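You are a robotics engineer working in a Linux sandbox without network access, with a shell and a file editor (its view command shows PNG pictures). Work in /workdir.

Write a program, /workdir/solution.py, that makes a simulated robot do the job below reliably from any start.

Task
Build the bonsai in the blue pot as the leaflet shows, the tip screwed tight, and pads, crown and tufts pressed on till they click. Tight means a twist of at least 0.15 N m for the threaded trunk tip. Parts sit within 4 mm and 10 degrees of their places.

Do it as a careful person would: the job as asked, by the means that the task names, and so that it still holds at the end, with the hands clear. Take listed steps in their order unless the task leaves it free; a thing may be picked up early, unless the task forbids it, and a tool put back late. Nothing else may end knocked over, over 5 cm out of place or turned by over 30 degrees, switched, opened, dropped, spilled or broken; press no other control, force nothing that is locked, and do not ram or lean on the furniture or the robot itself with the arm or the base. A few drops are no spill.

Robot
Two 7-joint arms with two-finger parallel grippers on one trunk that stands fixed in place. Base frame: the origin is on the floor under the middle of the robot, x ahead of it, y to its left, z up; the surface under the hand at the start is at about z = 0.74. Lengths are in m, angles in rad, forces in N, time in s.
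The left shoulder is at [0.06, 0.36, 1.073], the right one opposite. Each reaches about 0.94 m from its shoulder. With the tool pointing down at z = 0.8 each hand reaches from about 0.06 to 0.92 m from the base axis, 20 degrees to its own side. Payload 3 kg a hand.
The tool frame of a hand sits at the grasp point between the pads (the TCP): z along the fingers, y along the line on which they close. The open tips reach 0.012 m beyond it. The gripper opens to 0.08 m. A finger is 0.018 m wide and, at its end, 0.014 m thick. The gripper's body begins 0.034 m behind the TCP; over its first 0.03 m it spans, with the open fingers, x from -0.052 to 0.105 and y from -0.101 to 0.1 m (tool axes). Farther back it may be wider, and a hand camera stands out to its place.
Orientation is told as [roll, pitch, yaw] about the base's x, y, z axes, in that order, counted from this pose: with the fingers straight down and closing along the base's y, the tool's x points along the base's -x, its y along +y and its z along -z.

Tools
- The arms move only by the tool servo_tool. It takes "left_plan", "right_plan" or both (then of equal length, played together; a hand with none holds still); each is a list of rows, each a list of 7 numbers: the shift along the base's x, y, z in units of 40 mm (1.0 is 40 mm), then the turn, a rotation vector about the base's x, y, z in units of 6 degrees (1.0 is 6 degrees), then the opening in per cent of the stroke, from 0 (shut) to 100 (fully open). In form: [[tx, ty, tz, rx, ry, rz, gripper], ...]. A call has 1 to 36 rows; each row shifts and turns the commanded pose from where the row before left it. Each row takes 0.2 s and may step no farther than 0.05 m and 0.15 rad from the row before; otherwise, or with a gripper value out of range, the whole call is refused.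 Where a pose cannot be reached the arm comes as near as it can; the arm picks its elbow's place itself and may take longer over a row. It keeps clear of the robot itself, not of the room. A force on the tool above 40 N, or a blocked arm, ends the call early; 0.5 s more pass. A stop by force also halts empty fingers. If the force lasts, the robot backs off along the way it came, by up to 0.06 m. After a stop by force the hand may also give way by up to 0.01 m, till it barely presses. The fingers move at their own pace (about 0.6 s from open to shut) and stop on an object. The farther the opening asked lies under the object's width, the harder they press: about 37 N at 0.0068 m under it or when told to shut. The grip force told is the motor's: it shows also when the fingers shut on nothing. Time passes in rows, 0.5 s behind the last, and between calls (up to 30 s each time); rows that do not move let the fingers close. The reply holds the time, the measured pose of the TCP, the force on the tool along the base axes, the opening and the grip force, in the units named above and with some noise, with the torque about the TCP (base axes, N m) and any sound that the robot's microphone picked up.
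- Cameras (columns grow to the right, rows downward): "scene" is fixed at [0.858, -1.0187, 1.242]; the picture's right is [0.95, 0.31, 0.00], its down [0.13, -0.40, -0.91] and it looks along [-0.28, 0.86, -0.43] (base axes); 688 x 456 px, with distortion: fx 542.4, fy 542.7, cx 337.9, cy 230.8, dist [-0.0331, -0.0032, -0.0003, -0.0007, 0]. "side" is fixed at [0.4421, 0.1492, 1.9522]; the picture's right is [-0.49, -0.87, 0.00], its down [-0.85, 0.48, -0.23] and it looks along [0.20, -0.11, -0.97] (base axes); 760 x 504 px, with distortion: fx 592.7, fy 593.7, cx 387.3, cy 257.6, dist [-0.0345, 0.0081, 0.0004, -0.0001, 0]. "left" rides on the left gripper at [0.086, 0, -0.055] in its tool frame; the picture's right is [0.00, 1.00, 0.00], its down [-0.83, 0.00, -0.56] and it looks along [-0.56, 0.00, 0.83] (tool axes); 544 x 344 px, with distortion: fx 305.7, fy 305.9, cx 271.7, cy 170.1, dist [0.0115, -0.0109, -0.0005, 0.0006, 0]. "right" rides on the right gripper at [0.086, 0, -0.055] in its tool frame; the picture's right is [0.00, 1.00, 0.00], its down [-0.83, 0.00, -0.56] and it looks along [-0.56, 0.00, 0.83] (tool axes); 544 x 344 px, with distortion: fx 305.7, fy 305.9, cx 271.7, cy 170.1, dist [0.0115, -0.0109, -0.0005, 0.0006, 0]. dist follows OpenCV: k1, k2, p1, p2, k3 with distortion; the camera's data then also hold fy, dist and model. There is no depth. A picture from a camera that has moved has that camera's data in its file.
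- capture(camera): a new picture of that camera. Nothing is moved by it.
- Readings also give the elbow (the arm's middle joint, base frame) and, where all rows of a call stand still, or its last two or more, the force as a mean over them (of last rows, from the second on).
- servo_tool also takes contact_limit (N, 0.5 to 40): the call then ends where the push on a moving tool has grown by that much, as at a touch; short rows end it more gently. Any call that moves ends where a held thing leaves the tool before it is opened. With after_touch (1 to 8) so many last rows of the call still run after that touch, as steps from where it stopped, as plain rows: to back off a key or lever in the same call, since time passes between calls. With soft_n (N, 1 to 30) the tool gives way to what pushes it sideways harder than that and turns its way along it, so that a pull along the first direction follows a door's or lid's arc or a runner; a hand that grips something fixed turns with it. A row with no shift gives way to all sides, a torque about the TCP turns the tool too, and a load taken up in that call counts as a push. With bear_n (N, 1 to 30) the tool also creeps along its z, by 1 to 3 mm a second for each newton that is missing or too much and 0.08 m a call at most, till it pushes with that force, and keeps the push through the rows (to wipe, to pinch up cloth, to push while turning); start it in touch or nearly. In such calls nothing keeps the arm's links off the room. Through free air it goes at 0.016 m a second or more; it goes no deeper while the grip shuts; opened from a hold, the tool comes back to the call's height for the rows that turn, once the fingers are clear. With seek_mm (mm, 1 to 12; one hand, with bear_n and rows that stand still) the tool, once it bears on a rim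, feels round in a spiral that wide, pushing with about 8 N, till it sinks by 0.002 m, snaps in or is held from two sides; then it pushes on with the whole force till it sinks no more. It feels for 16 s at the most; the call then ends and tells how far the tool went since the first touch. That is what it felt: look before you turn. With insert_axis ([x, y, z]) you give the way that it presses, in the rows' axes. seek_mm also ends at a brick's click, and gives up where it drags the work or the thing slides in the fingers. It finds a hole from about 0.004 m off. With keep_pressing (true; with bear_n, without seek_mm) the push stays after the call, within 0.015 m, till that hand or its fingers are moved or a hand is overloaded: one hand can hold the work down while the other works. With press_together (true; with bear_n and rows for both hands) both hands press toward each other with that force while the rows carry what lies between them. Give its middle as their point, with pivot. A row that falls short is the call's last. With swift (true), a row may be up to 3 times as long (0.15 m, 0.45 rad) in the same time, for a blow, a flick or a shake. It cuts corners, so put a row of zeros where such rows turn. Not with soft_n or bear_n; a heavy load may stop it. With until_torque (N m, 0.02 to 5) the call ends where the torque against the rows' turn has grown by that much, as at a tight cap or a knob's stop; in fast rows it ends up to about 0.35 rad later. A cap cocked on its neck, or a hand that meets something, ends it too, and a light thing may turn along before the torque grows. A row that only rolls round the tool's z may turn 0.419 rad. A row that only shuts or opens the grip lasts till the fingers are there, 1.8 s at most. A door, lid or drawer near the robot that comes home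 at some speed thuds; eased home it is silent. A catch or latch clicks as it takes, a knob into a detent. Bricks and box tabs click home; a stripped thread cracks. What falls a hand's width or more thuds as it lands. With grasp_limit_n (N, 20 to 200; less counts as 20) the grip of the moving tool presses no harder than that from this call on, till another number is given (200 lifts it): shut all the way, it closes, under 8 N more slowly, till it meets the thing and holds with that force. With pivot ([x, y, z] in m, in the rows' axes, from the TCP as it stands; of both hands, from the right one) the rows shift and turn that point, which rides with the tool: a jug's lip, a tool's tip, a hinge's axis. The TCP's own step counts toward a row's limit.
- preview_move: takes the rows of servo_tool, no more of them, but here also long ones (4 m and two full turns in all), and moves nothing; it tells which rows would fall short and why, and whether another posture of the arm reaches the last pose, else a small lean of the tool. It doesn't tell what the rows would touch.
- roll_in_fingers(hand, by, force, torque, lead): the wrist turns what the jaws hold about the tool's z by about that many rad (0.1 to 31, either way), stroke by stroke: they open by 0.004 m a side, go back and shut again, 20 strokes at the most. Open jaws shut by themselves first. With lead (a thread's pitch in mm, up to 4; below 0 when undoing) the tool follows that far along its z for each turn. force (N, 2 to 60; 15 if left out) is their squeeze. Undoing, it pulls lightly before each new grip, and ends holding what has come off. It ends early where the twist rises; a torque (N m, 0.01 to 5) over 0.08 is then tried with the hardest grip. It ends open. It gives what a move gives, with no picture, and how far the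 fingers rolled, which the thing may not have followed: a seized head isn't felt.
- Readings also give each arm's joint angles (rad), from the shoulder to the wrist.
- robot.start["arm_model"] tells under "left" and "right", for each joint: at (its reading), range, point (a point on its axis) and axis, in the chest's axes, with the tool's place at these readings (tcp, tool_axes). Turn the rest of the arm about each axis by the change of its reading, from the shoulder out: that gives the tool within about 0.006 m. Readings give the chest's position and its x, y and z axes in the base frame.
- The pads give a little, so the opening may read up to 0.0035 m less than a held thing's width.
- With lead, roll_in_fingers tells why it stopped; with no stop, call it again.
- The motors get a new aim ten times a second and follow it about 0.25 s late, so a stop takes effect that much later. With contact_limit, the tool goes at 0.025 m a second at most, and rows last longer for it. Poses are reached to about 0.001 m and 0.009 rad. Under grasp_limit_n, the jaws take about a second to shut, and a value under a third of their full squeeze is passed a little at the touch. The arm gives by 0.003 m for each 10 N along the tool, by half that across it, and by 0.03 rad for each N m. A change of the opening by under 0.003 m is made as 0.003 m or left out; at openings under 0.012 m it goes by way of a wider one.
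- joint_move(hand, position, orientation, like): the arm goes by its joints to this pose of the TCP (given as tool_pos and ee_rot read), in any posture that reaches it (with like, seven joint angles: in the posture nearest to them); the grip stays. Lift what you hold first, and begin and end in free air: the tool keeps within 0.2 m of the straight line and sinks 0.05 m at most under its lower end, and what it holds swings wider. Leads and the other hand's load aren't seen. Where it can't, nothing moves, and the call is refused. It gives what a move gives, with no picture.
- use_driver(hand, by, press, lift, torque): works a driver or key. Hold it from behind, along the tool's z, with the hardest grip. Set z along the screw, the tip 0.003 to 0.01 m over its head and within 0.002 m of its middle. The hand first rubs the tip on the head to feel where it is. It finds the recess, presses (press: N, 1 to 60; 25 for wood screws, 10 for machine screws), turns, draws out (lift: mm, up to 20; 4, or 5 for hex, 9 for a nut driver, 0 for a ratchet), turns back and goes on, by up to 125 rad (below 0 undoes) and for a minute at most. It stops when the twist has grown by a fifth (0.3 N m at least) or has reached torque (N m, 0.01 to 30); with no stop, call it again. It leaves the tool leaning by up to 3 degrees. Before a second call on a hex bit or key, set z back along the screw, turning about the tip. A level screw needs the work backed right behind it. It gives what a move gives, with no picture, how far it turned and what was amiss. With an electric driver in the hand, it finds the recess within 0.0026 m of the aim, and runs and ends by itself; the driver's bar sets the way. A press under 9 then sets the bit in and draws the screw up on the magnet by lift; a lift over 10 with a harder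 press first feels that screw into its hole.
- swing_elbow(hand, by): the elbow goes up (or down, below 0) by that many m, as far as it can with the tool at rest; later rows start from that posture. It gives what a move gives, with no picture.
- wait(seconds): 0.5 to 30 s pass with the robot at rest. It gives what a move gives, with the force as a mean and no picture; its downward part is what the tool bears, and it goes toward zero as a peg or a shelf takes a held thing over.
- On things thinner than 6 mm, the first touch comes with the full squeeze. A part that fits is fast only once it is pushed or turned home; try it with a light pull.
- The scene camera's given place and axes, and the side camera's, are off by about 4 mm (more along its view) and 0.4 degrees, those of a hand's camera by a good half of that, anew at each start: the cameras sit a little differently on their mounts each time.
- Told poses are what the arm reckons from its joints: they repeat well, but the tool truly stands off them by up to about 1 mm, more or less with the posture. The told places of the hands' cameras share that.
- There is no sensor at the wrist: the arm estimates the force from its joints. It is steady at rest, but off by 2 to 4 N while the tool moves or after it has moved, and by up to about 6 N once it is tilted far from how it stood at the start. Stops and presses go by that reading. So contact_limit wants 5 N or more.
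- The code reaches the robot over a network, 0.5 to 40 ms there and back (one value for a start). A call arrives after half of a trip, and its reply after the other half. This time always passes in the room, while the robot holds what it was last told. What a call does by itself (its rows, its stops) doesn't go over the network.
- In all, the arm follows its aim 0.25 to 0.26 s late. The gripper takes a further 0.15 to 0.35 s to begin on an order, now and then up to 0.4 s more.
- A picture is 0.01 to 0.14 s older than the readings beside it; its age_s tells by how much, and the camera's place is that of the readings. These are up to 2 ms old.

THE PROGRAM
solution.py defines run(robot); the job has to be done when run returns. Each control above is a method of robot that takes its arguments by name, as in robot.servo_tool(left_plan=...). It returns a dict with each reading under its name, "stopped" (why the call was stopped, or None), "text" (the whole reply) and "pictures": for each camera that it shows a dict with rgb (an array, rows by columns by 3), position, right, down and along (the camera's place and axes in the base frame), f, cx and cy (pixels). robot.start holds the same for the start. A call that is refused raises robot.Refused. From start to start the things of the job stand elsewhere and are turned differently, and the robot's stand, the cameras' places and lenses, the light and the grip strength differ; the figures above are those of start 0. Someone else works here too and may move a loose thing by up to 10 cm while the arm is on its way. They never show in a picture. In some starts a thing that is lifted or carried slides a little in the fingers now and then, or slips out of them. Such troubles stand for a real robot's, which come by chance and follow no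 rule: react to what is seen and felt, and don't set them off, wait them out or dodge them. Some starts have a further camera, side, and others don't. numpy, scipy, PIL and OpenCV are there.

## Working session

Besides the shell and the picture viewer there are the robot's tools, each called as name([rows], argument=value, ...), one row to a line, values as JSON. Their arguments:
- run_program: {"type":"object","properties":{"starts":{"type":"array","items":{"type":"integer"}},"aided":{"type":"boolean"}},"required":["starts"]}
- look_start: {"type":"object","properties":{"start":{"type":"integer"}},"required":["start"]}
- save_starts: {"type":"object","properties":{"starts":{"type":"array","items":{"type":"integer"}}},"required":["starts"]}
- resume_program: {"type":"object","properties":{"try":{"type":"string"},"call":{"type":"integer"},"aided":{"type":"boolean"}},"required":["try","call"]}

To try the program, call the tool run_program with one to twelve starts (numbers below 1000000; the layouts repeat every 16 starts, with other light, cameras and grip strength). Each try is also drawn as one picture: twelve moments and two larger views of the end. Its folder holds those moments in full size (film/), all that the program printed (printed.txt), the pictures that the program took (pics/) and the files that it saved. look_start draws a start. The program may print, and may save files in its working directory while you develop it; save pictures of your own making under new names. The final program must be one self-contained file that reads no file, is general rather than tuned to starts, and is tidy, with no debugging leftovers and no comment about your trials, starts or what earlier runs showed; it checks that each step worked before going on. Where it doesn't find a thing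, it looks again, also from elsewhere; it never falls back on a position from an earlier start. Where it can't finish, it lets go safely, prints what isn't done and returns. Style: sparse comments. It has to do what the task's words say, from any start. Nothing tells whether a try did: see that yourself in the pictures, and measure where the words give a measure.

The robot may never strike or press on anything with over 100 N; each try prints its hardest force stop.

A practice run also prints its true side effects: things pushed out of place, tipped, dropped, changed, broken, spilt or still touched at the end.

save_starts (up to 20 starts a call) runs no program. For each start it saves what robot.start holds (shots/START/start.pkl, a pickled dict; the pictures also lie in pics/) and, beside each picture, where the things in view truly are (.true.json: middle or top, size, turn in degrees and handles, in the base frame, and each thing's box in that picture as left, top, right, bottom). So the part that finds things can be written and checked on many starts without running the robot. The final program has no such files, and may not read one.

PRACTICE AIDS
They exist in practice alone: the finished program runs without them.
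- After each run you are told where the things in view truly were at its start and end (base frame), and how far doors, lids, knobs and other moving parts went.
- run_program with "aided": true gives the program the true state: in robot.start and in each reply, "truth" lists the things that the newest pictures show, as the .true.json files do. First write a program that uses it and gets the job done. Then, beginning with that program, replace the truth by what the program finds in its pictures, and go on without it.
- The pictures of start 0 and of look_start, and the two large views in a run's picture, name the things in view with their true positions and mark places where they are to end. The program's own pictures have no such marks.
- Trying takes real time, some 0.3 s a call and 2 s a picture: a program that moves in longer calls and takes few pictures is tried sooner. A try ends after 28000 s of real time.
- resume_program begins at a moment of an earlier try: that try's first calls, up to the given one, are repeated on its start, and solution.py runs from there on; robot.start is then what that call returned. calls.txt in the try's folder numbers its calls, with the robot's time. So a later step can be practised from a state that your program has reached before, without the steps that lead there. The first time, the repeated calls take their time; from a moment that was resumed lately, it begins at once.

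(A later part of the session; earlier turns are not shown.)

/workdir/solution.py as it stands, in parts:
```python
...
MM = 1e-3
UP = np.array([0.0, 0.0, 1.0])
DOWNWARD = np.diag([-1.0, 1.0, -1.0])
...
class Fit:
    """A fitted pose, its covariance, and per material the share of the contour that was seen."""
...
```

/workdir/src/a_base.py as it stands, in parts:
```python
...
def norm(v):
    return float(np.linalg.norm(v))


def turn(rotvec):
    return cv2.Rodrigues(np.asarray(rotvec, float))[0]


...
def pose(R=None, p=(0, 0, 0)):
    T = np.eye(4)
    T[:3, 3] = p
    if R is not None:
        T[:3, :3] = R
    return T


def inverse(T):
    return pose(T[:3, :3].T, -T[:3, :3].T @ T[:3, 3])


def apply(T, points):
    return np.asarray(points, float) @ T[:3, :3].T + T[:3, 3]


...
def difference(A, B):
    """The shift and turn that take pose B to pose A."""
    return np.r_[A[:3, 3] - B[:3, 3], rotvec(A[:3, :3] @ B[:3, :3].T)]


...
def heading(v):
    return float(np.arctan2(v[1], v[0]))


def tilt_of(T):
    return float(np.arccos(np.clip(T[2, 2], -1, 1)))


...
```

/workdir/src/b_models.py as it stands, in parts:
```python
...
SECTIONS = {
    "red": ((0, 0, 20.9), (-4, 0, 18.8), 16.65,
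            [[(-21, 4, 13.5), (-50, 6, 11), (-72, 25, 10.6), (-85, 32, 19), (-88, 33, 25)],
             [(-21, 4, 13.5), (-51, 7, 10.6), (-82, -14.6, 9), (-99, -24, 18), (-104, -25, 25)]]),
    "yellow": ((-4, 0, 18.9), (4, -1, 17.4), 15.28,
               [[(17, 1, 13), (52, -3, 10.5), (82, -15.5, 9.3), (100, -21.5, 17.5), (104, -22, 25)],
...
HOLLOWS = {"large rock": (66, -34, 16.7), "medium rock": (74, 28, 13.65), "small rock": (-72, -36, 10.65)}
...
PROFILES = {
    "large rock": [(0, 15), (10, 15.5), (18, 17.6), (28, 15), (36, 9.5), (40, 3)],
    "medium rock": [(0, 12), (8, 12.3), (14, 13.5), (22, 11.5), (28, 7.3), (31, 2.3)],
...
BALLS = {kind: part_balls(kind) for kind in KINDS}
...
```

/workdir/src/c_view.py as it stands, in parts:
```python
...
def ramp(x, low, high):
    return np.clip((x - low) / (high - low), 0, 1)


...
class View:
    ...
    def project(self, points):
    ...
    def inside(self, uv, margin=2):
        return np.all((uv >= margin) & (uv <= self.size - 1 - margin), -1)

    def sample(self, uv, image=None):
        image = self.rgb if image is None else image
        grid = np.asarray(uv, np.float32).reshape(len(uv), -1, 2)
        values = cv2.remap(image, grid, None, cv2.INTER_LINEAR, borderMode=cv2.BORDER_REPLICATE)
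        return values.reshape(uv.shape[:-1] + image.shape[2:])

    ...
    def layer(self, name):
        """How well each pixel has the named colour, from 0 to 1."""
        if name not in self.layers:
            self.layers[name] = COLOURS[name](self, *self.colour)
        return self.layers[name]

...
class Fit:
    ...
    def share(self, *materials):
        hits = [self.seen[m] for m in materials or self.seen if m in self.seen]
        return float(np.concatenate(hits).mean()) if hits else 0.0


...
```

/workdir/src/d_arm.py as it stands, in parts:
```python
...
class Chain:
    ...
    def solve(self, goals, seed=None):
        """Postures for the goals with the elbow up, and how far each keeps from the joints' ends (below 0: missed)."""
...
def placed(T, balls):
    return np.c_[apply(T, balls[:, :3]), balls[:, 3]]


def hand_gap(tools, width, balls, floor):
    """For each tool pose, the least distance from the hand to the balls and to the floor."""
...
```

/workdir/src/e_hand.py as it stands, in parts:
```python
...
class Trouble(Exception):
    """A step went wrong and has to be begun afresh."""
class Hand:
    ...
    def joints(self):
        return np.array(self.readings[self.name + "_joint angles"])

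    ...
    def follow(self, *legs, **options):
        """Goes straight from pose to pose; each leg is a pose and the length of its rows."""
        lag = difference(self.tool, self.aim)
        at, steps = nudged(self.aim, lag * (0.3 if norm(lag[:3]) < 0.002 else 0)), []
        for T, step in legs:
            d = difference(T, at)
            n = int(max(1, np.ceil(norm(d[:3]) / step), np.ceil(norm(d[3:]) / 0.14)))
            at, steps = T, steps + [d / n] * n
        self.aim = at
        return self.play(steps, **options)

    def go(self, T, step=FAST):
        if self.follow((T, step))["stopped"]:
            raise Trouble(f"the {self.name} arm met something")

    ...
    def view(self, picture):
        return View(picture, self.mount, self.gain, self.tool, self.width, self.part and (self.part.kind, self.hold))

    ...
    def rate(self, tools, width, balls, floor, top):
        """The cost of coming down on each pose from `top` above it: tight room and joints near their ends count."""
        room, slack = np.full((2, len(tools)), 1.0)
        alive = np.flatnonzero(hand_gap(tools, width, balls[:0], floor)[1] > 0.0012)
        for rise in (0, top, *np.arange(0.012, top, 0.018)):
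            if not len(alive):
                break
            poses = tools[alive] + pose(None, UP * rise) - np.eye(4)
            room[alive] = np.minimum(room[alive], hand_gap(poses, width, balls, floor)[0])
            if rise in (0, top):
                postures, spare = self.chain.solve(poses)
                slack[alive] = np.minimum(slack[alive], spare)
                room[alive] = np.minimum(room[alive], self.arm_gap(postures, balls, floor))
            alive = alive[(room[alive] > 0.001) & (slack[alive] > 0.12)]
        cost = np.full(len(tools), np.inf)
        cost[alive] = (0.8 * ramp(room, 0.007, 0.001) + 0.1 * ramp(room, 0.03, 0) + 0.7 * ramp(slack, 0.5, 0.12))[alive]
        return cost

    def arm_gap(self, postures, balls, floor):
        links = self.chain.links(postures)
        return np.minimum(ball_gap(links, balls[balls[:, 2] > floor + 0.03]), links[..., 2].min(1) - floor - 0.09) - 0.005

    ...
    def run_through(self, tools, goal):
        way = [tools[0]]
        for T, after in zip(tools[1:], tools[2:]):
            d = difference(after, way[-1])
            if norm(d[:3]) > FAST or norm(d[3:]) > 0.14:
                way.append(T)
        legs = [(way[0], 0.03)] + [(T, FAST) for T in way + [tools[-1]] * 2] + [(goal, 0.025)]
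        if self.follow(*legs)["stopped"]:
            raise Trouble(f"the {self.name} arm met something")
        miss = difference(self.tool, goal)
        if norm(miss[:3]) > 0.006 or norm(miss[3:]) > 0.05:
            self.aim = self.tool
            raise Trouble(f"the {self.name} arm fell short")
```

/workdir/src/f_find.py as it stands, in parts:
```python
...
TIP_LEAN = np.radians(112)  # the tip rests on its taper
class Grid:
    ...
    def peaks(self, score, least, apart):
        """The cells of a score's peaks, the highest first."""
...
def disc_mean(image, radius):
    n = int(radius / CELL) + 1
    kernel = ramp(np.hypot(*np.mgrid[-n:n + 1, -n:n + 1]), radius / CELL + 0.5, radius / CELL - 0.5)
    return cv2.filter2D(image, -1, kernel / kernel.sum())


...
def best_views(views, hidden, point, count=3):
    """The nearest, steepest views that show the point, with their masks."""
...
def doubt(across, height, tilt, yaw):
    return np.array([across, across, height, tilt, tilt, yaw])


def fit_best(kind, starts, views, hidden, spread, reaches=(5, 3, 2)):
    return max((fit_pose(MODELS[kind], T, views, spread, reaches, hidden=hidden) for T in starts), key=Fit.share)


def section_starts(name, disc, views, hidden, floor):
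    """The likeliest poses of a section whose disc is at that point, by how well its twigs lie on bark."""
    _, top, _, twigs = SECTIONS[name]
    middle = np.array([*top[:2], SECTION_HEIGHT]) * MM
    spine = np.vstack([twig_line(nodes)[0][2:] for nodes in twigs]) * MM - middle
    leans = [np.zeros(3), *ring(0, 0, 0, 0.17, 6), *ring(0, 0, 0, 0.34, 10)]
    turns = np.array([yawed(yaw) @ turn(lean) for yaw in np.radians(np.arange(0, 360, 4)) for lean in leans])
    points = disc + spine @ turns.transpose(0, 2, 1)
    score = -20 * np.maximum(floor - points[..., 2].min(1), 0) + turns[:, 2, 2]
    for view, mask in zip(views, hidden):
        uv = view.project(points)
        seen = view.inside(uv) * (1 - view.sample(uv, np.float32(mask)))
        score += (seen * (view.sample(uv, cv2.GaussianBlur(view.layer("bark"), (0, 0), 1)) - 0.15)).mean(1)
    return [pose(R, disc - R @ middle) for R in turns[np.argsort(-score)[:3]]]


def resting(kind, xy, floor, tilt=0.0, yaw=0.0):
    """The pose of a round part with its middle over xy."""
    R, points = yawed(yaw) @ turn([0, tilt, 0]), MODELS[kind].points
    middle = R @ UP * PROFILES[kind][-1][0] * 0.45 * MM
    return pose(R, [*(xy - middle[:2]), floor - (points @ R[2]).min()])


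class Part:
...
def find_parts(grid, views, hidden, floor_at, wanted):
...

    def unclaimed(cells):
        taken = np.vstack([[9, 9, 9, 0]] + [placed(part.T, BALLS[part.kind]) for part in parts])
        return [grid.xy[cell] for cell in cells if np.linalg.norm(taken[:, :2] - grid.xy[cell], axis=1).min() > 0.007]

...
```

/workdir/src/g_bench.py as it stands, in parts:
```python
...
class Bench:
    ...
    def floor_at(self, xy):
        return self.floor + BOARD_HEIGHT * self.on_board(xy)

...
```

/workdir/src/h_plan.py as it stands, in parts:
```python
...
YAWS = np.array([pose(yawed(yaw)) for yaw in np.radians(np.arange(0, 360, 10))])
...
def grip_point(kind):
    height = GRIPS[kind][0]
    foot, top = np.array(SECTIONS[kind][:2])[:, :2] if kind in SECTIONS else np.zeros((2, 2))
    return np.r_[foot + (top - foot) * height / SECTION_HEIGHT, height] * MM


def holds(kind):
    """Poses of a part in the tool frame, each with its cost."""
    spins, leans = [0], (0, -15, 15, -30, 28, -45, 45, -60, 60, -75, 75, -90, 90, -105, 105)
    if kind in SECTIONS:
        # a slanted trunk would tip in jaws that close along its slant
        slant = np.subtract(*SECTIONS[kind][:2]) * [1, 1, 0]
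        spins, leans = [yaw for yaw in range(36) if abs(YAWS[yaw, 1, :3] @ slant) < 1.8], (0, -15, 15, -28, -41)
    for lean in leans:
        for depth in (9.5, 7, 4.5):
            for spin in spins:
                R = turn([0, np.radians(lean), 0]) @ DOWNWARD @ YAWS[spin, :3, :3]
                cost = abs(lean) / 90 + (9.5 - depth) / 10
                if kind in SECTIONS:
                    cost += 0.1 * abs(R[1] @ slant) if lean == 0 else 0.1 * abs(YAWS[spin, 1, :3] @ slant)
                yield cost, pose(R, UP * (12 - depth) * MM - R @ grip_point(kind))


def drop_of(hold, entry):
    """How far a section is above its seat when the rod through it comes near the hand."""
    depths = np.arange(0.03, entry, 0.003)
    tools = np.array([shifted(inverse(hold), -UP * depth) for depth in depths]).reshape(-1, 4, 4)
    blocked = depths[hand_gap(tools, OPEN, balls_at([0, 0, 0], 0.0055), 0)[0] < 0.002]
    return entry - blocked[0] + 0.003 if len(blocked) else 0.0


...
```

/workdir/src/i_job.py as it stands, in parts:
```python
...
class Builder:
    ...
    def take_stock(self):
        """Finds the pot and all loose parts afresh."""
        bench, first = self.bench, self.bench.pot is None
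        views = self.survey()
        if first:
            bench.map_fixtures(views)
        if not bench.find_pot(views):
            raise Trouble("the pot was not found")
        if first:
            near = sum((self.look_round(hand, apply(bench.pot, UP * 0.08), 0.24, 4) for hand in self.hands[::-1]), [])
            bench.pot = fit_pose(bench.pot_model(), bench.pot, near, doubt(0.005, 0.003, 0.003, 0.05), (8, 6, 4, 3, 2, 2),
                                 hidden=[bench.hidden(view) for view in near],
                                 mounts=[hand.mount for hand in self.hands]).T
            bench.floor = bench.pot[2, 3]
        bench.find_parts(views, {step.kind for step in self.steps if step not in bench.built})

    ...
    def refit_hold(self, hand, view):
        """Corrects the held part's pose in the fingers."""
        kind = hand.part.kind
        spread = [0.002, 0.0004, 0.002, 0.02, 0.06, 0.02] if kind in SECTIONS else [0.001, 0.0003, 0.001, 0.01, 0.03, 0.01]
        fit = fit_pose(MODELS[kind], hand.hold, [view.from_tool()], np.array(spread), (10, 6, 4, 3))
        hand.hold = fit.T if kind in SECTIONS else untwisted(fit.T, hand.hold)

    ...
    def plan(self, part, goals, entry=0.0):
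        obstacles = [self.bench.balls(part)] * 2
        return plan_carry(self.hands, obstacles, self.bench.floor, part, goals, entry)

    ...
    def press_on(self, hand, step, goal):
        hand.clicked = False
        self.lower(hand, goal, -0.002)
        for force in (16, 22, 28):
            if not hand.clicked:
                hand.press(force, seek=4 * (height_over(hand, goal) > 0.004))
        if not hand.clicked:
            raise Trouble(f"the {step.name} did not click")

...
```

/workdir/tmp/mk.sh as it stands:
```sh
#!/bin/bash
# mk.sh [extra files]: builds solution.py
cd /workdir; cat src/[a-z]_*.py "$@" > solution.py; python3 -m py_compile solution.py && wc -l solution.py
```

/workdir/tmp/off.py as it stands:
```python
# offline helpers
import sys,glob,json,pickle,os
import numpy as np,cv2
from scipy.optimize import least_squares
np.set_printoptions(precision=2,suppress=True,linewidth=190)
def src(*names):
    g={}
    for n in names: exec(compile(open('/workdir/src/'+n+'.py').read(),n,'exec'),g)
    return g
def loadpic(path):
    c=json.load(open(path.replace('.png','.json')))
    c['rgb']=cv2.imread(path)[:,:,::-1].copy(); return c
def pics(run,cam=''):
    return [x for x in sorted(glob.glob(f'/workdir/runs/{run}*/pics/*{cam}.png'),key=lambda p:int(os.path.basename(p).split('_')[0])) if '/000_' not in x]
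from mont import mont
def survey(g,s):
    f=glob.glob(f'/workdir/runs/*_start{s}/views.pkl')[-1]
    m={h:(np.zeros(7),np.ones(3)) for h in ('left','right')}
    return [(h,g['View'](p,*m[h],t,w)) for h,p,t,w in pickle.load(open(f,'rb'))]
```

View /workdir/tmp/a.png

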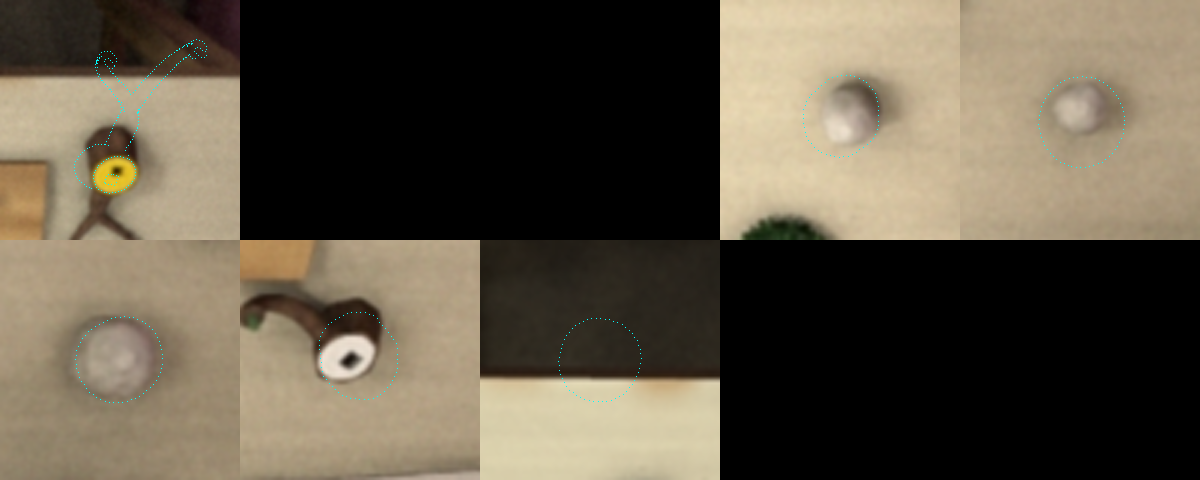

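```bash
cd /workdir; cat > tmp/ed.py <<'EOF'
def sub(f,a,b):
    s=open('/workdir/src/'+f).read(); assert s.count(a)==1,(f,a,s.count(a)); open('/workdir/src/'+f,'w').write(s.replace(a,b))
def cut(f,a,b,new):
    s=open('/workdir/src/'+f).read(); i=s.index(a); j=s.index(b,i) if b else len(s); open('/workdir/src/'+f,'w').write(s[:i]+new+s[j:])
EOF
cd tmp; python3 - <<'EOF'
from ed import *
sub('f_find.py','''        score += (seen * (view.sample(uv, cv2.GaussianBlur(view.layer("bark"), (0, 0), 1)) - 0.15)).mean(1)
''','''        lines = cv2.GaussianBlur(view.layer("bark"), (0, 0), 1) - cv2.GaussianBlur(view.layer("bark"), (0, 0), 8)
        score += 1.5 * (seen * (view.sample(uv, lines) - 0.05)).mean(1)
''')
cut('f_find.py','    def unclaimed(cells)',None,'''    def unclaimed(colour, radius, least):
        taken = np.vstack([[9, 9, 9, 0]] + [placed(part.T, BALLS[part.kind]) for part in parts])
        cells = grid.peaks(disc_mean(colour, radius) - disc_mean(colour, 0.035), least, 0.025)
        return [cell for cell in cells if np.linalg.norm(taken[:, :2] - grid.xy[cell], axis=1).min() > 0.007]

    def fit_at(cell, kind, postures, spread):
        xy = grid.xy[cell]
        return fit_best(kind, [resting(kind, xy, floor_at(xy), *posture) for posture in postures],
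                        *best_views(views, hidden, np.r_[xy, floor]), spread, (6, 5, 3, 2))

    if "tip" in wanted:
        postures = [(0, 0)] + [(TIP_LEAN, yaw) for yaw in np.radians(np.arange(0, 360, 30))]
        fits = [fit_at(cell, "tip", postures, doubt(0.004, 0.002, 0.1, 0.3)) for cell in unclaimed(bark, 0.011, 0.25)[:4]]
        parts += [Part("tip", fit.T) for fit in sorted(fits, key=Fit.share)[-1:] if fit.share() > 0.45]

    rocks, cells = [kind for kind in HOLLOWS if kind in wanted], unclaimed(stone, 0.009, 0.25)[:6]
    if rocks and cells:
        fits = [[fit_at(cell, kind, [(0, 0)], doubt(0.004, 0.0005, 0.01, 0.001)) for kind in rocks] for cell in cells]
        radii = np.sqrt([disc_mean(stone, 0.022)[cell] for cell in cells]) * 23
        merit = np.array([[fit.share() for fit in row] for row in fits]) - 2 * np.abs(
            np.log(radii[:, None] / [HOLLOWS[kind][2] for kind in rocks]))
        parts += [Part(rocks[k], fits[i][k].T) for i, k in zip(*linear_sum_assignment(-merit)) if merit[i, k] > 0]
    return parts
''')
sub('b_models.py','[(0, 15), (10, 15.5), (18, 17.6), (28, 15), (36, 9.5), (40, 3)]','[(0, 15), (10, 15.5), (18, 16.7), (28, 14.3), (36, 9), (40, 3)]')
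EOF
python3 c1.py 32 33 34 35 36 38 39 2>&1 | cut -c1-330 | grep tuf:
cat > dev.py <<'EOF'


# ================================================================ DEV
import time as _time, pickle as _pickle
np.set_printoptions(precision=1, suppress=True, linewidth=200)
_R = {}
def _log(*a):
    print(f"[{_R['r'].get('t', 0):.0f}|{_time.process_time():.0f}]", *a, flush=True)
def _p(T): return f"{T[:3, 3] * 1e3} z{T[:3, 2].round(2).tolist()} h{np.degrees(heading(T[:3, 0])):.1f}"
def _d(A, B):
    d = difference(A, B); return f"{d[:3] * 1e3}mm {np.degrees(d[3:])}deg"
def _wrap(cls, name, after):
    f = getattr(cls, name)
    def g(self, *a, **k):
        return after(f, self, *a, **k)
    setattr(cls, name, g)
def _init(f, self, robot):
    f(self, robot); _R['r'] = self.hands[0].readings; _R['b'] = self; _R['n'] = 0
_wrap(Builder, '__init__', _init)
def _note(f, self, reply):
    if reply['stopped'] or reply.get('heard'):
        _log('   ', self.name, 'stopped:', str(reply['stopped'])[:70], '| heard', reply.get('heard'), 'F', reply[self.name + '_force'],
             [(k[-12:], v) for k, v in reply.items() if 'went' in k or 'rolled' in k])
    return f(self, reply)
_wrap(Hand, 'note', _note)
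def _look(f, self):
    pic = self.robot.capture(camera=self.name)["pictures"][self.name]
    v = self.view(pic); _R['n'] += 1; v.n = _R['n']
    _R.setdefault('views', {})[v.n] = (self.name, {k: x for k, x in pic.items() if k != 'rgb'}, self.mount.copy(), self.gain.copy(), v.tool, v.width, v.load)
    return v
_wrap(Hand, 'look', _look)
_fit = fit_pose
def fit_pose(model, start, views, *a, **k):
    fit = _fit(model, start, views, *a, **k); _R['fit'] = (fit, start)
    if _R.get('tag'):
        _log('  ', _R['tag'], [v.n for v in views], _d(fit.T, start), f"share {fit.share():.2f} n{sum(map(len, fit.seen.values()))}")
        _R.setdefault('fits', []).append((_R['tag'], [v.n for v in views], model.points.astype('f4'), model.pieces, start, fit.T))
    return fit
def _tag(name):
    def w(f, self, *a, **k):
        _R['tag'] = name
        try: return f(self, *a, **k)
        finally: _R['tag'] = None
    return w
for _n in ('refit_part', 'refit_seat', 'refit_hold'): _wrap(Builder, _n, _tag(_n[6:]))
def _stock(f, self):
    f(self); b = self.bench
    _log('pot', _p(b.pot), 'mounts', [(h.mount * 1e3) for h in self.hands])
    _log('loose', [(p.kind, *(p.T[:2, 3] * 1e3).round().astype(int).tolist(), round(np.degrees(tilt_of(p.T)))) for p in b.loose])
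_wrap(Builder, 'take_stock', _stock)
def _plan(f, self, part, goals, entry=0.0):
    p = f(self, part, goals, entry)
    if p: _log('plan', part.kind, p.hand.name, f"cost {p.cost:.2f} lean {np.degrees(np.arctan2(-p.hold[0, 2], -p.hold[2, 2])):.0f} c {12 - apply(p.hold, grip_point(part.kind))[2] * 1e3:.1f} drop {p.drop * 1e3:.0f}", 'from', _p(p.start @ inverse(p.hold)), 'to', _p(p.goal @ inverse(p.hold)))
    else: _log('no plan', part.kind)
    return p
_wrap(Builder, 'plan', _plan)
def _take(f, self, part, plan):
    f(self, part, plan); _log('  took', part.kind, 'w', plan.hand.width, 'hold vs plan', _d(plan.hand.hold, plan.hold))
_wrap(Builder, 'take', _take)
_lower = Builder.lower
def _lw(hand, goal, by):
    h = _lower(hand, goal, by); _R['goal'] = goal
    _log(f'  lowered to {h * 1e3:.1f} (asked {by * 1e3:.0f}) off', _d(hand.tool @ hand.hold, goal), 'F', hand.readings[hand.name + '_force'], 'w', hand.width); return h
Builder.lower = staticmethod(_lw)
def _press(f, self, force, seek=0):
    f(self, force, seek); _log(f'  pressed {force} seek {seek} off', _d(self.tool @ self.hold, _R['goal']), 'F', self.readings[self.name + '_force'], 'w', self.width)
_wrap(Hand, 'press', _press)
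def _do(f, self, step):
    _log('==', step.name); f(self, step)
_wrap(Builder, 'do', _do)
_run = run
def run(robot):
    try: _run(robot)
    finally: _pickle.dump({k: _R.get(k) for k in ('views', 'fits')}, open('dev.pkl', 'wb'))
EOF
./mk.sh tmp/dev.py
```

```text
     tuf:4 tuf:2 pad:3 pad:2 pad:4 pad:1 pad:5 lar:4 med:1 blu:3(-0,1) sma:1 yel:2(0,1) red:2(-0,-0) whi:2(0,1) ora:1(-0,1) [(array([0.52, 0.15, 0.76]), array([-0.44, -0.83, -0.35]))]
     tuf:1 tuf:2 pad:2 pad:1 pad:7 pad:3 pad:6 lar:4 med:2 blu:1(-0,-1) sma:2 yel:2(0,1) red:2(0,0) whi:2(-1,1) ora:4(0,1) [(array([0.59, 0.09, 0.77]), array([-0.3 ,  0.95, -0.12]))]
     tuf:4 tuf:3 pad:5 pad:3 pad:4 pad:3 pad:4 lar:5 med:3 blu:3(-0,1) sma:2 yel:3(-0,0) red:3(0,0) whi:3(-0,0) ora:4(0,0) [(array([0.63, 0.09, 0.76]), array([-0.17,  0.97, -0.14]))]
     tuf:4 tuf:3 pad:4 pad:3 pad:1 pad:3 pad:4 lar:1 med:1 blu:3(1,-1) sma:1 yel:1(0,-0) red:2(1,0) whi:2(-0,1) ora:2(-0,1) [(array([0.5 , 0.49, 0.76]), array([ 0.86, -0.28, -0.42]))]
     tuf:3 tuf:2 pad:1 pad:3 pad:2 pad:4 pad:2 lar:2 med:2 blu:1(-0,-1) sma:1 yel:1(-0,-0) red:1(0,1) whi:1(-1,2) ora:3(0,1) [(array([0.86, 0.  , 0.76]), array([ 0.  ,  0.9 , -0.43]))]
     tuf:3 tuf:4 pad:4 pad:1 pad:3 pad:1 pad:5 lar:3 med:2 blu:1(-0,0) sma:3 yel:1(0,1) red:2(0,0) whi:1(0,1) ora:1(-0,0) [(array([0.63, 0.61, 0.76]), array([ 0.97, -0.07, -0.23]))]
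     tuf:3 tuf:4 pad:3 pad:4 pad:4 pad:3 pad:3 lar:6 med:3 blu:3(0,-1) sma:4 yel:3(1,-1) red:3(1,1) whi:3(1,1) ora:4(-0,1) [(array([0.71, 0.11, 0.76]), array([ 0.06,  0.98, -0.18]))]
1610 solution.py
```

run_program(starts=[0])

```text
start 0: the program ran to its end; ended at 388 s after 226 calls; force stops 0; side effects: none; picture: runs/018_start0/film.png
truly, at the start (base frame, m): glazed pot middle [0.72, -0.035, 0.839], turned -78.0 degrees; large rock middle [0.581, 0.051, 0.76], turned -60.0 degrees; medium rock middle [0.597, -0.028, 0.755], turned 109.0 degrees; small rock middle [0.511, -0.069, 0.753], turned -135.0 degrees; thickest trunk section middle [0.868, 0.169, 0.755], turned 86.0 degrees; thick trunk section middle [0.614, 0.353, 0.768], turned -4.0 degrees; medium trunk section middle [0.601, 0.156, 0.768], turned -91.0 degrees; thin trunk section middle [0.489, 0.243, 0.759], turned 76.0 degrees; thinnest trunk section middle [0.703, 0.189, 0.768], turned 4.0 degrees; blossom tuft middle [0.856, -0.023, 0.75], turned 152.0 degrees; blossom tuft middle [0.581, -0.191, 0.75], turned 3.0 degrees; foliage pad middle [0.683, -0.497, 0.75], turned 6.0 degrees; foliage pad middle [0.539, -0.296, 0.75], turned 144.0 degrees; foliage pad middle [0.563, -0.467, 0.75], turned 43.0 degrees; foliage pad middle [0.583, -0.094, 0.75], turned 0.0 degrees; foliage pad middle [0.788, -0.349, 0.75], turned 141.0 degrees
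truly, at the end (base frame, m): glazed pot middle [0.72, -0.035, 0.839], turned -78.0 degrees; large rock middle [0.701, -0.108, 0.797], turned 179.0 degrees; medium rock middle [0.764, -0.102, 0.792], turned 167.0 degrees; small rock middle [0.671, 0.027, 0.79], turned -165.0 degrees; thickest trunk section middle [0.868, 0.169, 0.755], turned 86.0 degrees; thick trunk section middle [0.614, 0.353, 0.768], turned -4.0 degrees; medium trunk section middle [0.601, 0.156, 0.768], turned -91.0 degrees; thin trunk section middle [0.489, 0.243, 0.759], turned 76.0 degrees; thinnest trunk section middle [0.703, 0.189, 0.768], turned 4.0 degrees; blossom tuft middle [0.856, -0.023, 0.75], turned 152.0 degrees; blossom tuft middle [0.686, -0.067, 0.796], turned 113.0 degrees; foliage pad middle [0.683, -0.497, 0.75], turned 6.0 degrees; foliage pad middle [0.539, -0.296, 0.75], turned 144.0 degrees; foliage pad middle [0.563, -0.467, 0.75], turned 43.0 degrees; foliage pad middle [0.583, -0.094, 0.75], turned 0.0 degrees; foliage pad middle [0.788, -0.349, 0.75], turned 141.0 degrees
 plan tuft
[242|30] no plan tuft
[242|30] no plan tuft
tuft: no grasp takes the tuft to its place
tuft: the left arm fell short
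[288|35] pot [720.9 -33.9 741. ] z[-0.0, -0.0, 1.0] h-78.2 mounts [array([ 0.2, -0. , -0.7, -3.1,  0.8, -0.6, -0.6]), array([-1.6, -0.3,  0.5, -0.9,  7.6, -3.9,  4.1])]
[288|35] loose [('crown', 890, -308, 0), ('pad', 683, -495, 0), ('pad', 583, -93, 0), ('pad', 563, -465, 0), ('pad', 770, -223, 0), ('pad', 785, -348, 0), ('pad', 640, -225, 0), ('pad', 553, -378, 0), ('pad', 540, -295, 0), ('tuft', 853, -23, 0), ('red', 875, 217, 7), ('yellow', 570, 352, 0), ('blue', 571, 157, 1), ('white', 496, 265, 0), ('orange', 684, 190, 1), ('tip', 515, 151, 113)]
[288|35] == tuft
[288|35] no plan tuft
[288|35] no plan tuft
[288|36] no plan tuft
tuft: no grasp takes the tuft to its place
[332|40] pot [720.9 -33.6 740.9] z[-0.0, -0.0, 1.0] h-78.2 mounts [array([ 0.2, -0. , -0.7, -3.1,  0.8, -0.6, -0.6]), array([-1.6, -0.3,  0.5, -0.9,  7.6, -3.9,  4.1])]
[332|40] loose [('crown', 893, -308, 0), ('pad', 683, -495, 0), ('pad', 563, -465, 0), ('pad', 583, -93, 0), ('pad', 770, -223, 0), ('pad', 785, -348, 0), ('pad', 540, -295, 0), ('pad', 553, -378, 0), ('pad', 640, -225, 0), ('tuft', 853, -23, 0), ('red', 875, 218, 7), ('yellow', 570, 352, 0), ('blue', 570, 157, 1), ('white', 496, 266, 0), ('orange', 683, 190, 0), ('tip', 515, 152, 113)]
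[332|40] == tuft
[332|40] no plan tuft
[332|41] no plan tuft
[332|41] no plan tuft
tuft: no grasp takes the tuft to its place
[377|45] pot [721.  -33.8 741. ] z[-0.0, -0.0, 1.0] h-78.2 mounts [array([ 0.2, -0. , -0.7, -3.1,  0.8, -0.6, -0.6]), array([-1.6, -0.3,  0.5, -0.9,  7.6, -3.9,  4.1])]
[377|45] loose [('crown', 893, -308, 0), ('pad', 683, -495, 0), ('pad', 563, -465, 0), ('pad', 583, -93, 0), ('pad', 770, -223, 0), ('pad', 785, -348, 0), ('pad', 640, -225, 0), ('pad', 540, -295, 0), ('pad', 553, -378, 0), ('tuft', 853, -23, 0), ('red', 875, 218, 7), ('yellow', 570, 352, 0), ('blue', 571, 157, 1), ('white', 496, 265, 0), ('orange', 683, 190, 0), ('tip', 515, 152, 113)]
[377|45] == tuft
[377|46] no plan tuft
[377|46] no plan tuft
[377|47] no plan tuft
tuft: no grasp takes the tuft to its place
Not done: tuft, red section, yellow section, blue section, white section, orange section, tip, pad on the red section, pad on the red section, pad on the yellow section, pad on the yellow section, pad on the blue section, pad on the blue section, pad on the white section, pad on the orange section, crown on the tip
```

```bash
cd /workdir; head -60 runs/018_start0/printed.txt | cut -c1-260
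```

```text
[90|8] pot [720.7 -34.3 741.2] z[-0.0, -0.0, 1.0] h-78.2 mounts [array([ 0.2, -0. , -0.7, -3.1,  0.8, -0.6, -0.6]), array([-1.6, -0.3,  0.5, -0.9,  7.6, -3.9,  4.1])]
[90|8] loose [('crown', 890, -308, 0), ('pad', 683, -495, 0), ('pad', 563, -465, 0), ('pad', 583, -93, 0), ('pad', 770, -223, 0), ('pad', 785, -348, 0), ('pad', 640, -225, 0), ('pad', 540, -295, 0), ('pad', 553, -378, 0), ('tuft', 853, -20, 0), ('tuft', 580, -
[90|8] == large rock
[90|13] plan large rock right cost 0.81 lean -0 c 4.5 drop 0 from [581.5  53.4 767.7] z[-0.0, 0.0, -1.0] h-0.2 to [ 700.9 -106.   805. ] z[0.0, 0.0, -1.0] h-120.9
[109|14]    part [21] [-0.4 -1.7 -0. ]mm [-0.  0.  0.]deg share 0.89 n72
[111|14]    part [21, 22] [0.2 0.2 0.1]mm [ 0. -0. -0.]deg share 0.83 n177
[118|14]   took large rock w 0.0336 hold vs plan [ 0.1  0.  -0. ]mm [ 0.3 -0.1  0.1]deg
[125|14]    hold [23] [-0.4  0.3 -1. ]mm [ 0.2  0.4 -0. ]deg share 0.84 n80
[125|14]    seat [23] [ 0.2 -0.2  0.5]mm [0.  0.  0.1]deg share 0.97 n613
[128|14]    seat [23, 24] [-0.3 -0.3  0.6]mm [0.1 0.  0. ]deg share 0.94 n1247
[130|14]     right stopped: stopped in row 6 (right hand): the force on the tool changed by as muc | heard None F [0.0, -1.9, 0.2] []
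[132|14]   lowered to 5.8 (asked -3) off [ 0.5 -0.2  5.8]mm [-0.2 -0.  -0.1]deg F [0.0, -1.9, 0.2] w 0.0336
[132|14]     right stopped: stopped in row 3 (right hand): it sank and bears again, or is held fro | heard None F [0.5, -2.4, 1.3] [(' first touch', [-0.0005, -0.0004, -0.0054])]
[135|14]   pressed 9 seek 4 off [-0.  -0.9  0.3]mm [-0.6 -0.3  0.4]deg F [0.5, -2.4, 1.3] w 0.0336
[138|14] == medium rock
[138|20] plan medium rock right cost 1.02 lean -0 c 4.5 drop 0 from [598.  -25.  763.7] z[-0.0, -0.0, -1.0] h-158.5 to [ 763.2 -101.4  801.2] z[0.0, 0.0, -1.0] h-100.0
[145|20]    part [25] [-1.  -2.3 -0. ]mm [ 0. -0. -0.]deg share 0.71 n58
[147|20]    part [25, 26] [ 0.2 -0.7 -0.1]mm [-0. -0. -0.]deg share 0.79 n141
[155|20]   took medium rock w 0.0253 hold vs plan [-0.1  0.2  0.3]mm [-0.3  0.1 -0. ]deg
[159|21]    hold [27] [-0.5  0.1 -1.4]mm [ 0.   0.7 -0. ]deg share 0.93 n68
[159|21]    seat [27] [-0.1 -0.1  0.9]mm [ 0.1  0.  -0. ]deg share 0.95 n683
[161|21]    seat [27, 28] [0.  0.  0.8]mm [0.2 0.  0. ]deg share 0.89 n1366
[164|21]   lowered to 0.0 (asked -3) off [ 0.5 -0.2  0. ]mm [ 0.  -0.  -0.2]deg F [-1.7, -3.1, 6.1] w 0.0253
[168|21] == small rock
[168|26] plan small rock left cost 1.33 lean -0 c 4.5 drop 0 from [512.2 -65.8 761.7] z[-0.0, 0.0, -1.0] h169.5 to [670.5  28.3 799.2] z[0.0, 0.0, -1.0] h140.0
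[184|26]    part [29] [-0.8 -1.8  0. ]mm [-0.  0. -0.]deg share 0.85 n46
[186|26]    part [29, 30] [-0.1 -0.4  0.1]mm [-0.  0.  0.]deg share 0.88 n113
[193|26]   took small rock w 0.0205 hold vs plan [ 0.1  0.2 -0. ]mm [ 0.  -0.1 -0. ]deg
[196|26]    hold [31] [-0.1 -0.1 -0.5]mm [-0.1  0.3 -0. ]deg share 0.96 n53
[196|26]    seat [31] [ 0.7 -0.1 -0.1]mm [ 0.  -0.  -0.1]deg share 0.95 n530
[197|26]    seat [31, 32] [0.  0.  0.1]mm [ 0.1 -0.  -0. ]deg share 0.96 n1051
[198|26]     left stopped: stopped in row 7 (left hand): the force on the tool changed by as much | heard None F [1.1, 1.0, 0.7] []
[201|26]   lowered to 0.0 (asked -3) off [ 0.2 -0.3  0. ]mm [0.  0.  0.2]deg F [1.1, 1.0, 0.7] w 0.0205
[204|26] == tuft
[204|28] plan tuft left cost 1.07 lean -0 c 4.5 drop 0 from [ 580.  -190.   757.7] z[0.0, 0.0, -1.0] h-20.0 to [687.  -66.5 804. ] z[0.0, 0.0, -1.0] h90.0
[212|28]    part [33] [ 2.2 -0.9 -0. ]mm [ 0.  0. -0.]deg share 0.97 n58
[215|28]    part [33, 34] [ 0.1 -0.2  0.1]mm [ 0.  0. -0.]deg share 1.00 n138
[222|28]   took tuft w 0.0253 hold vs plan [-0.2  0.3  0.1]mm [ 0.  -0.   0.1]deg
[228|29]    hold [35] [ 0.2  0.  -0.2]mm [ 0.  -0.2  0. ]deg share 0.98 n57
[228|29]    seat [35] [ 0.1  0.2 -0.2]mm [ 0.1 -0.1  0.1]deg share 0.89 n690
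[230|29]    seat [35, 36] [-0.3 -0.2 -0. ]mm [ 0.1 -0.1  0. ]deg share 0.84 n1459
[231|29]     left stopped: stopped in row 7 (left hand): the force on the tool changed by as much | heard None F [0.8, 1.0, 0.4] []
[233|29]   lowered to 6.8 (asked -2) off [0.5 0.7 6.8]mm [ 0.  -0.1 -0.1]deg F [0.8, 1.0, 0.4] w 0.0253
[233|29]     left stopped: stopped in row 3 (left hand): it sank and bears again, or is held from | heard None F [1.3, 0.9, 2.2] [(' first touch', [-0.0003, 0.0003, -0.0057])]
[236|29]   pressed 16 seek 4 off [-0.1  1.1  1. ]mm [-0.3 -0.2 -0.1]deg F [1.3, 0.9, 2.2] w 0.0253
[236|29]     left stopped: None | heard snap F [-8.3, 7.0, 22.3] []
[238|29]   pressed 22 seek 0 off [ 0.2  1.3 -0.1]mm [-0.3 -0.3  0. ]deg F [-8.3, 7.0, 22.3] w 0.0253
[242|29] == tuft
[242|29] no plan tuft
[242|30] no plan tuft
[242|30] no plan tuft
tuft: no grasp takes the tuft to its place
tuft: the left arm fell short
[288|35] pot [720.9 -33.9 741. ] z[-0.0, -0.0, 1.0] h-78.2 mounts [array([ 0.2, -0. , -0.7, -3.1,  0.8, -0.6, -0.6]), array([-1.6, -0.3,  0.5, -0.9,  7.6, -3.9,  4.1])]
[288|35] loose [('crown', 890, -308, 0), ('pad', 683, -495, 0), ('pad', 583, -93, 0), ('pad', 563, -465, 0), ('pad', 770, -223, 0), ('pad', 785, -348, 0), ('pad', 640, -225, 0), ('pad', 553, -378, 0), ('pad', 540, -295, 0), ('tuft', 853, -23, 0), ('red', 875, 
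[288|35] == tuft
[288|35] no plan tuft
[288|35] no plan tuft
[288|36] no plan tuft
tuft: no grasp takes the tuft to its place
```

View /workdir/runs/018_start0/film.png

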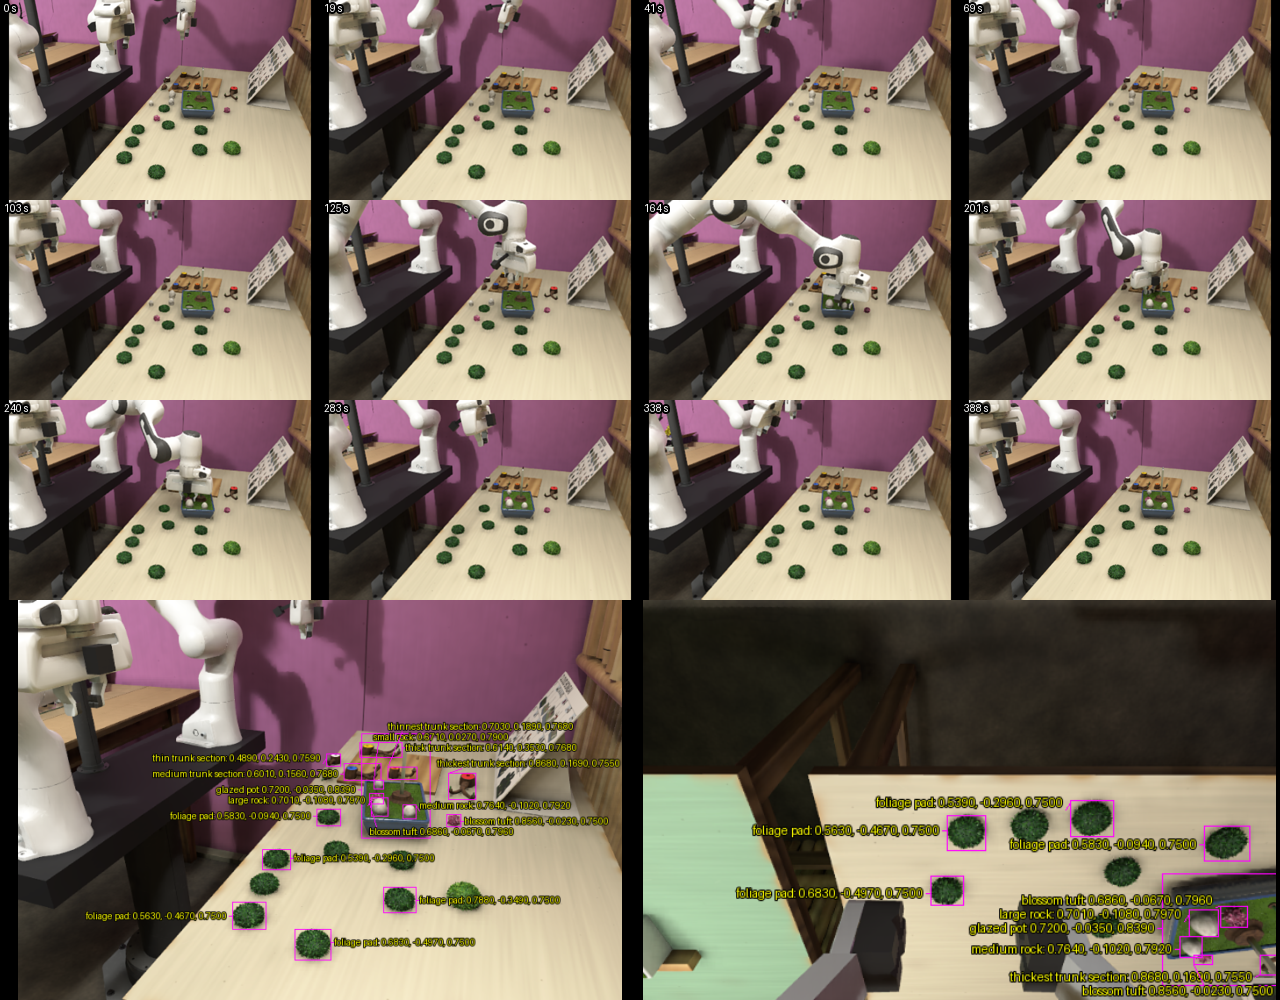

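```bash
cd /workdir/tmp; python3 - <<'EOF'
from ed import *
cut('h_plan.py','    for lean in leans:','def drop_of','''    for lean in leans:
        # how far behind their tips the pads meet the part, and how far they are then raised along its axis
        for depth, raised in [(9.5, 0), (7, 0), (7, 2.5)] + [(7, 4.5)] * (abs(lean) > 20):
            for spin in spins:
                R = turn([0, np.radians(lean), 0]) @ DOWNWARD @ YAWS[spin, :3, :3]
                cost = abs(lean) / 90 + (9.5 - depth + raised) / 12
                if kind in SECTIONS:
                    cost += 0.1 * abs(YAWS[spin, 1, :3] @ slant)
                yield cost, pose(R, UP * (12 - depth) * MM - R @ (grip_point(kind) + UP * raised * MM))


''')
cut('e_hand.py','        room, slack = np.full((2','        return cost','''        room, slack = np.full((2, len(tools)), 1.0)
        gap, height = hand_gap(tools, width, balls, floor)
        alive = np.flatnonzero((gap > 0.001) & (height > 0.0012))
        for rise in (0.005, top, *np.arange(0.018, top, 0.018)):
            if not len(alive):
                break
            poses = pose(None, UP * rise) @ tools[alive]
            room[alive] = np.minimum(room[alive], hand_gap(poses, width, balls, floor)[0])
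            if rise in (0.005, top):
                postures, spare = self.chain.solve(poses)
                slack[alive] = np.minimum(slack[alive], spare)
                room[alive] = np.minimum(room[alive], self.arm_gap(postures, balls, floor))
            alive = alive[(room[alive] > 0.001) & (slack[alive] > 0.12)]
        cost = np.full(len(tools), np.inf)
        cost[alive] = (0.8 * ramp(room, 0.006, 0.001) + 0.1 * ramp(room, 0.03, 0) + 0.7 * ramp(slack, 0.5, 0.12))[alive]
''')
sub('e_hand.py','lag * (0.3 if norm(lag[:3]) < 0.002 else 0))','lag * (0.3 if norm(lag[:3]) < 0.002 else 1))')
cut('e_hand.py','        miss = difference(self.tool, goal)',None,'''        if norm(difference(self.tool, goal)[:3]) > 0.003:
            self.go(goal)
        miss = difference(self.tool, goal)
        if norm(miss[:3]) > 0.006 or norm(miss[3:]) > 0.05:
            raise Trouble(f"the {self.name} arm fell short")
''')
sub('i_job.py','''        spread = [0.002, 0.0004, 0.002, 0.02, 0.06, 0.02] if kind in SECTIONS else [0.001, 0.0003, 0.001, 0.01, 0.03, 0.01]
''','''        spread = [0.002, 0.001, 0.002, 0.02, 0.06, 0.02] if kind in SECTIONS else [0.001, 0.001, 0.0005, 0.01, 0.02, 0.01]
''')
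sub('i_job.py','for force in (16, 22, 28):','for force in (19, 24, 29):')
sub('i_job.py','''0.24, 4) for hand in self.hands[::-1]), [])
''','''0.23, 4) for hand in self.hands[::-1]), [])
            near += [view for view in views if view.inside(view.project(bench.pot[:3, 3]), 30)]
''')
EOF
cat >> dev.py <<'EOF'
def _rt(f, self, tools, goal):
    try: f(self, tools, goal)
    finally:
        q = self.chain.solve(goal[None])[0][0]
        if np.abs(q - self.joints).max() > 0.35 or norm(difference(self.tool, goal)[:3]) > 0.003:
            _log('    travel', self.name, _d(self.tool, goal), 'ik', q.round(2).tolist(), 'real', self.joints.round(2).tolist())
_wrap(Hand, 'run_through', _rt)
def _stock2(f, self):
    f(self)
    if 'bench' not in _R:
        b = self.bench
        _R['bench'] = _pickle.dumps((dict(b.__dict__, loose=[(p.kind, p.T) for p in b.loose], built=[]), {k: v for k, v in self.hands[0].robot.start.items() if k != 'pictures'}))
        open('bench.pkl', 'wb').write(_R['bench'])
_wrap(Builder, 'take_stock', _stock2)
EOF
./mk.sh tmp/dev.py
```

```text
1628 solution.py
```

run_program(starts=[0])

```text
start 0: the program ran to its end; ended at 476 s after 255 calls; force stops 0; side effects: none; picture: runs/019_start0/film.png
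truly, at the start (base frame, m): glazed pot middle [0.72, -0.035, 0.839], turned -78.0 degrees; large rock middle [0.581, 0.051, 0.76], turned -60.0 degrees; medium rock middle [0.597, -0.028, 0.755], turned 109.0 degrees; small rock middle [0.511, -0.069, 0.753], turned -135.0 degrees; thickest trunk section middle [0.868, 0.169, 0.755], turned 86.0 degrees; thick trunk section middle [0.614, 0.353, 0.768], turned -4.0 degrees; medium trunk section middle [0.601, 0.156, 0.768], turned -91.0 degrees; thin trunk section middle [0.489, 0.243, 0.759], turned 76.0 degrees; thinnest trunk section middle [0.703, 0.189, 0.768], turned 4.0 degrees; blossom tuft middle [0.856, -0.023, 0.75], turned 152.0 degrees; blossom tuft middle [0.581, -0.191, 0.75], turned 3.0 degrees; foliage pad middle [0.683, -0.497, 0.75], turned 6.0 degrees; foliage pad middle [0.539, -0.296, 0.75], turned 144.0 degrees; foliage pad middle [0.563, -0.467, 0.75], turned 43.0 degrees; foliage pad middle [0.583, -0.094, 0.75], turned 0.0 degrees; foliage pad middle [0.788, -0.349, 0.75], turned 141.0 degrees
truly, at the end (base frame, m): glazed pot middle [0.719, -0.036, 0.839], turned -79.0 degrees; large rock middle [0.698, -0.109, 0.797], turned 174.0 degrees; medium rock middle [0.76, -0.105, 0.792], turned 179.0 degrees; small rock middle [0.671, 0.028, 0.79], turned 175.0 degrees; thickest trunk section middle [0.868, 0.169, 0.755], turned 86.0 degrees; thick trunk section middle [0.614, 0.353, 0.768], turned -4.0 degrees; medium trunk section middle [0.601, 0.156, 0.768], turned -91.0 degrees; thin trunk section middle [0.489, 0.243, 0.759], turned 76.0 degrees; thinnest trunk section middle [0.703, 0.189, 0.768], turned 4.0 degrees; blossom tuft middle [0.856, -0.023, 0.75], turned 152.0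 degrees; blossom tuft middle [0.684, -0.067, 0.796], turned -77.0 degrees; foliage pad middle [0.683, -0.497, 0.75], turned 6.0 degrees; foliage pad middle [0.539, -0.296, 0.75], turned 144.0 degrees; foliage pad middle [0.563, -0.467, 0.75], turned 43.0 degrees; foliage pad middle [0.583, -0.094, 0.75], turned 0.0 degrees; foliage pad middle [0.788, -0.349, 0.75], turned 141.0 degrees
|69] loose [('crown', 890, -308, 0), ('pad', 683, -495, 0), ('pad', 583, -93, 0), ('pad', 563, -465, 0), ('pad', 770, -223, 0), ('pad', 785, -348, 0), ('pad', 540, -295, 0), ('pad', 550, -378, 0), ('pad', 640, -225, 0), ('tuft', 853, -23, 0), ('red', 875, 217, 7), ('yellow', 571, 351, 0), ('blue', 571, 156, 1), ('white', 496, 265, 1), ('orange', 684, 190, 1), ('tip', 516, 152, 112)]
[398|69] == tuft
[398|73] no plan tuft
[398|77] no plan tuft
[398|81] no plan tuft
tuft: no grasp takes the tuft to its place
[421|81]     travel right [-0.1 -0.1 -0.2]mm [ 0.1 -0.  -0.2]deg ik [-0.4, -0.84, -0.01, 2.77, -0.01, 1.21, -0.41] real [0.13, -0.95, -0.48, 2.75, -0.39, 1.3, -0.04]
[439|82]     travel left [-0.1 -0.4  0.2]mm [ 0.1 -0.2 -0.1]deg ik [-0.39, -0.84, -0.02, 2.77, -0.02, 1.21, -0.4] real [-0.01, -0.9, -0.36, 2.76, -0.29, 1.26, -0.14]
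[441|82]     travel right [ 0.2  0.8 -0.3]mm [ 0.1 -0.2  0.3]deg ik [-0.14, -0.38, 0.0, 2.4, -0.05, 1.51, -0.13] real [0.35, -0.43, -0.44, 2.4, -0.19, 1.52, 0.02]
[444|82]     travel right [ 0.6 -0.6 -0.4]mm [0.1 0.1 0.1]deg ik [-0.1, 0.11, -0.0, 1.86, -0.03, 1.49, -0.1] real [0.35, 0.13, -0.48, 1.85, 0.02, 1.49, -0.14]
[446|82]     travel right [-0.3 -0.4  0.4]mm [-0.1  0.3  0.1]deg ik [-0.11, -0.06, -0.0, 2.18, 0.03, 0.82, -0.13] real [0.36, -0.07, -0.46, 2.17, -0.01, 0.83, -0.1]
[454|85] pot [719.6 -35.1 741.5] z[-0.0, -0.0, 1.0] h-79.1 mounts [array([ 0.6, -0.4, -0.8, -4.1, -0.9, -0.1, -0.2]), array([-1. ,  0.2,  0.1,  1. ,  5.7, -2.5,  5.3])]
[454|85] loose [('crown', 890, -308, 0), ('pad', 683, -495, 0), ('pad', 583, -93, 0), ('pad', 785, -348, 0), ('pad', 563, -465, 0), ('pad', 770, -223, 0), ('pad', 550, -378, 0), ('pad', 640, -225, 0), ('pad', 540, -295, 0), ('tuft', 853, -23, 0), ('red', 875, 217, 7), ('yellow', 571, 351, 0), ('blue', 571, 156, 1), ('white', 496, 265, 0), ('orange', 684, 190, 1), ('tip', 516, 151, 112)]
[454|85] == tuft
[454|89] no plan tuft
[454|93] no plan tuft
[454|98] no plan tuft
tuft: no grasp takes the tuft to its place
[476|98]     travel right [ 0.  -0.1 -0.1]mm [-0.   0.1  0.1]deg ik [-0.4, -0.84, -0.01, 2.77, -0.01, 1.21, -0.41] real [0.18, -0.96, -0.51, 2.75, -0.43, 1.32, -0.02]
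Not done: tuft, red section, yellow section, blue section, white section, orange section, tip, pad on the red section, pad on the red section, pad on the yellow section, pad on the yellow section, pad on the blue section, pad on the blue section, pad on the white section, pad on the orange section, crown on the tip
```

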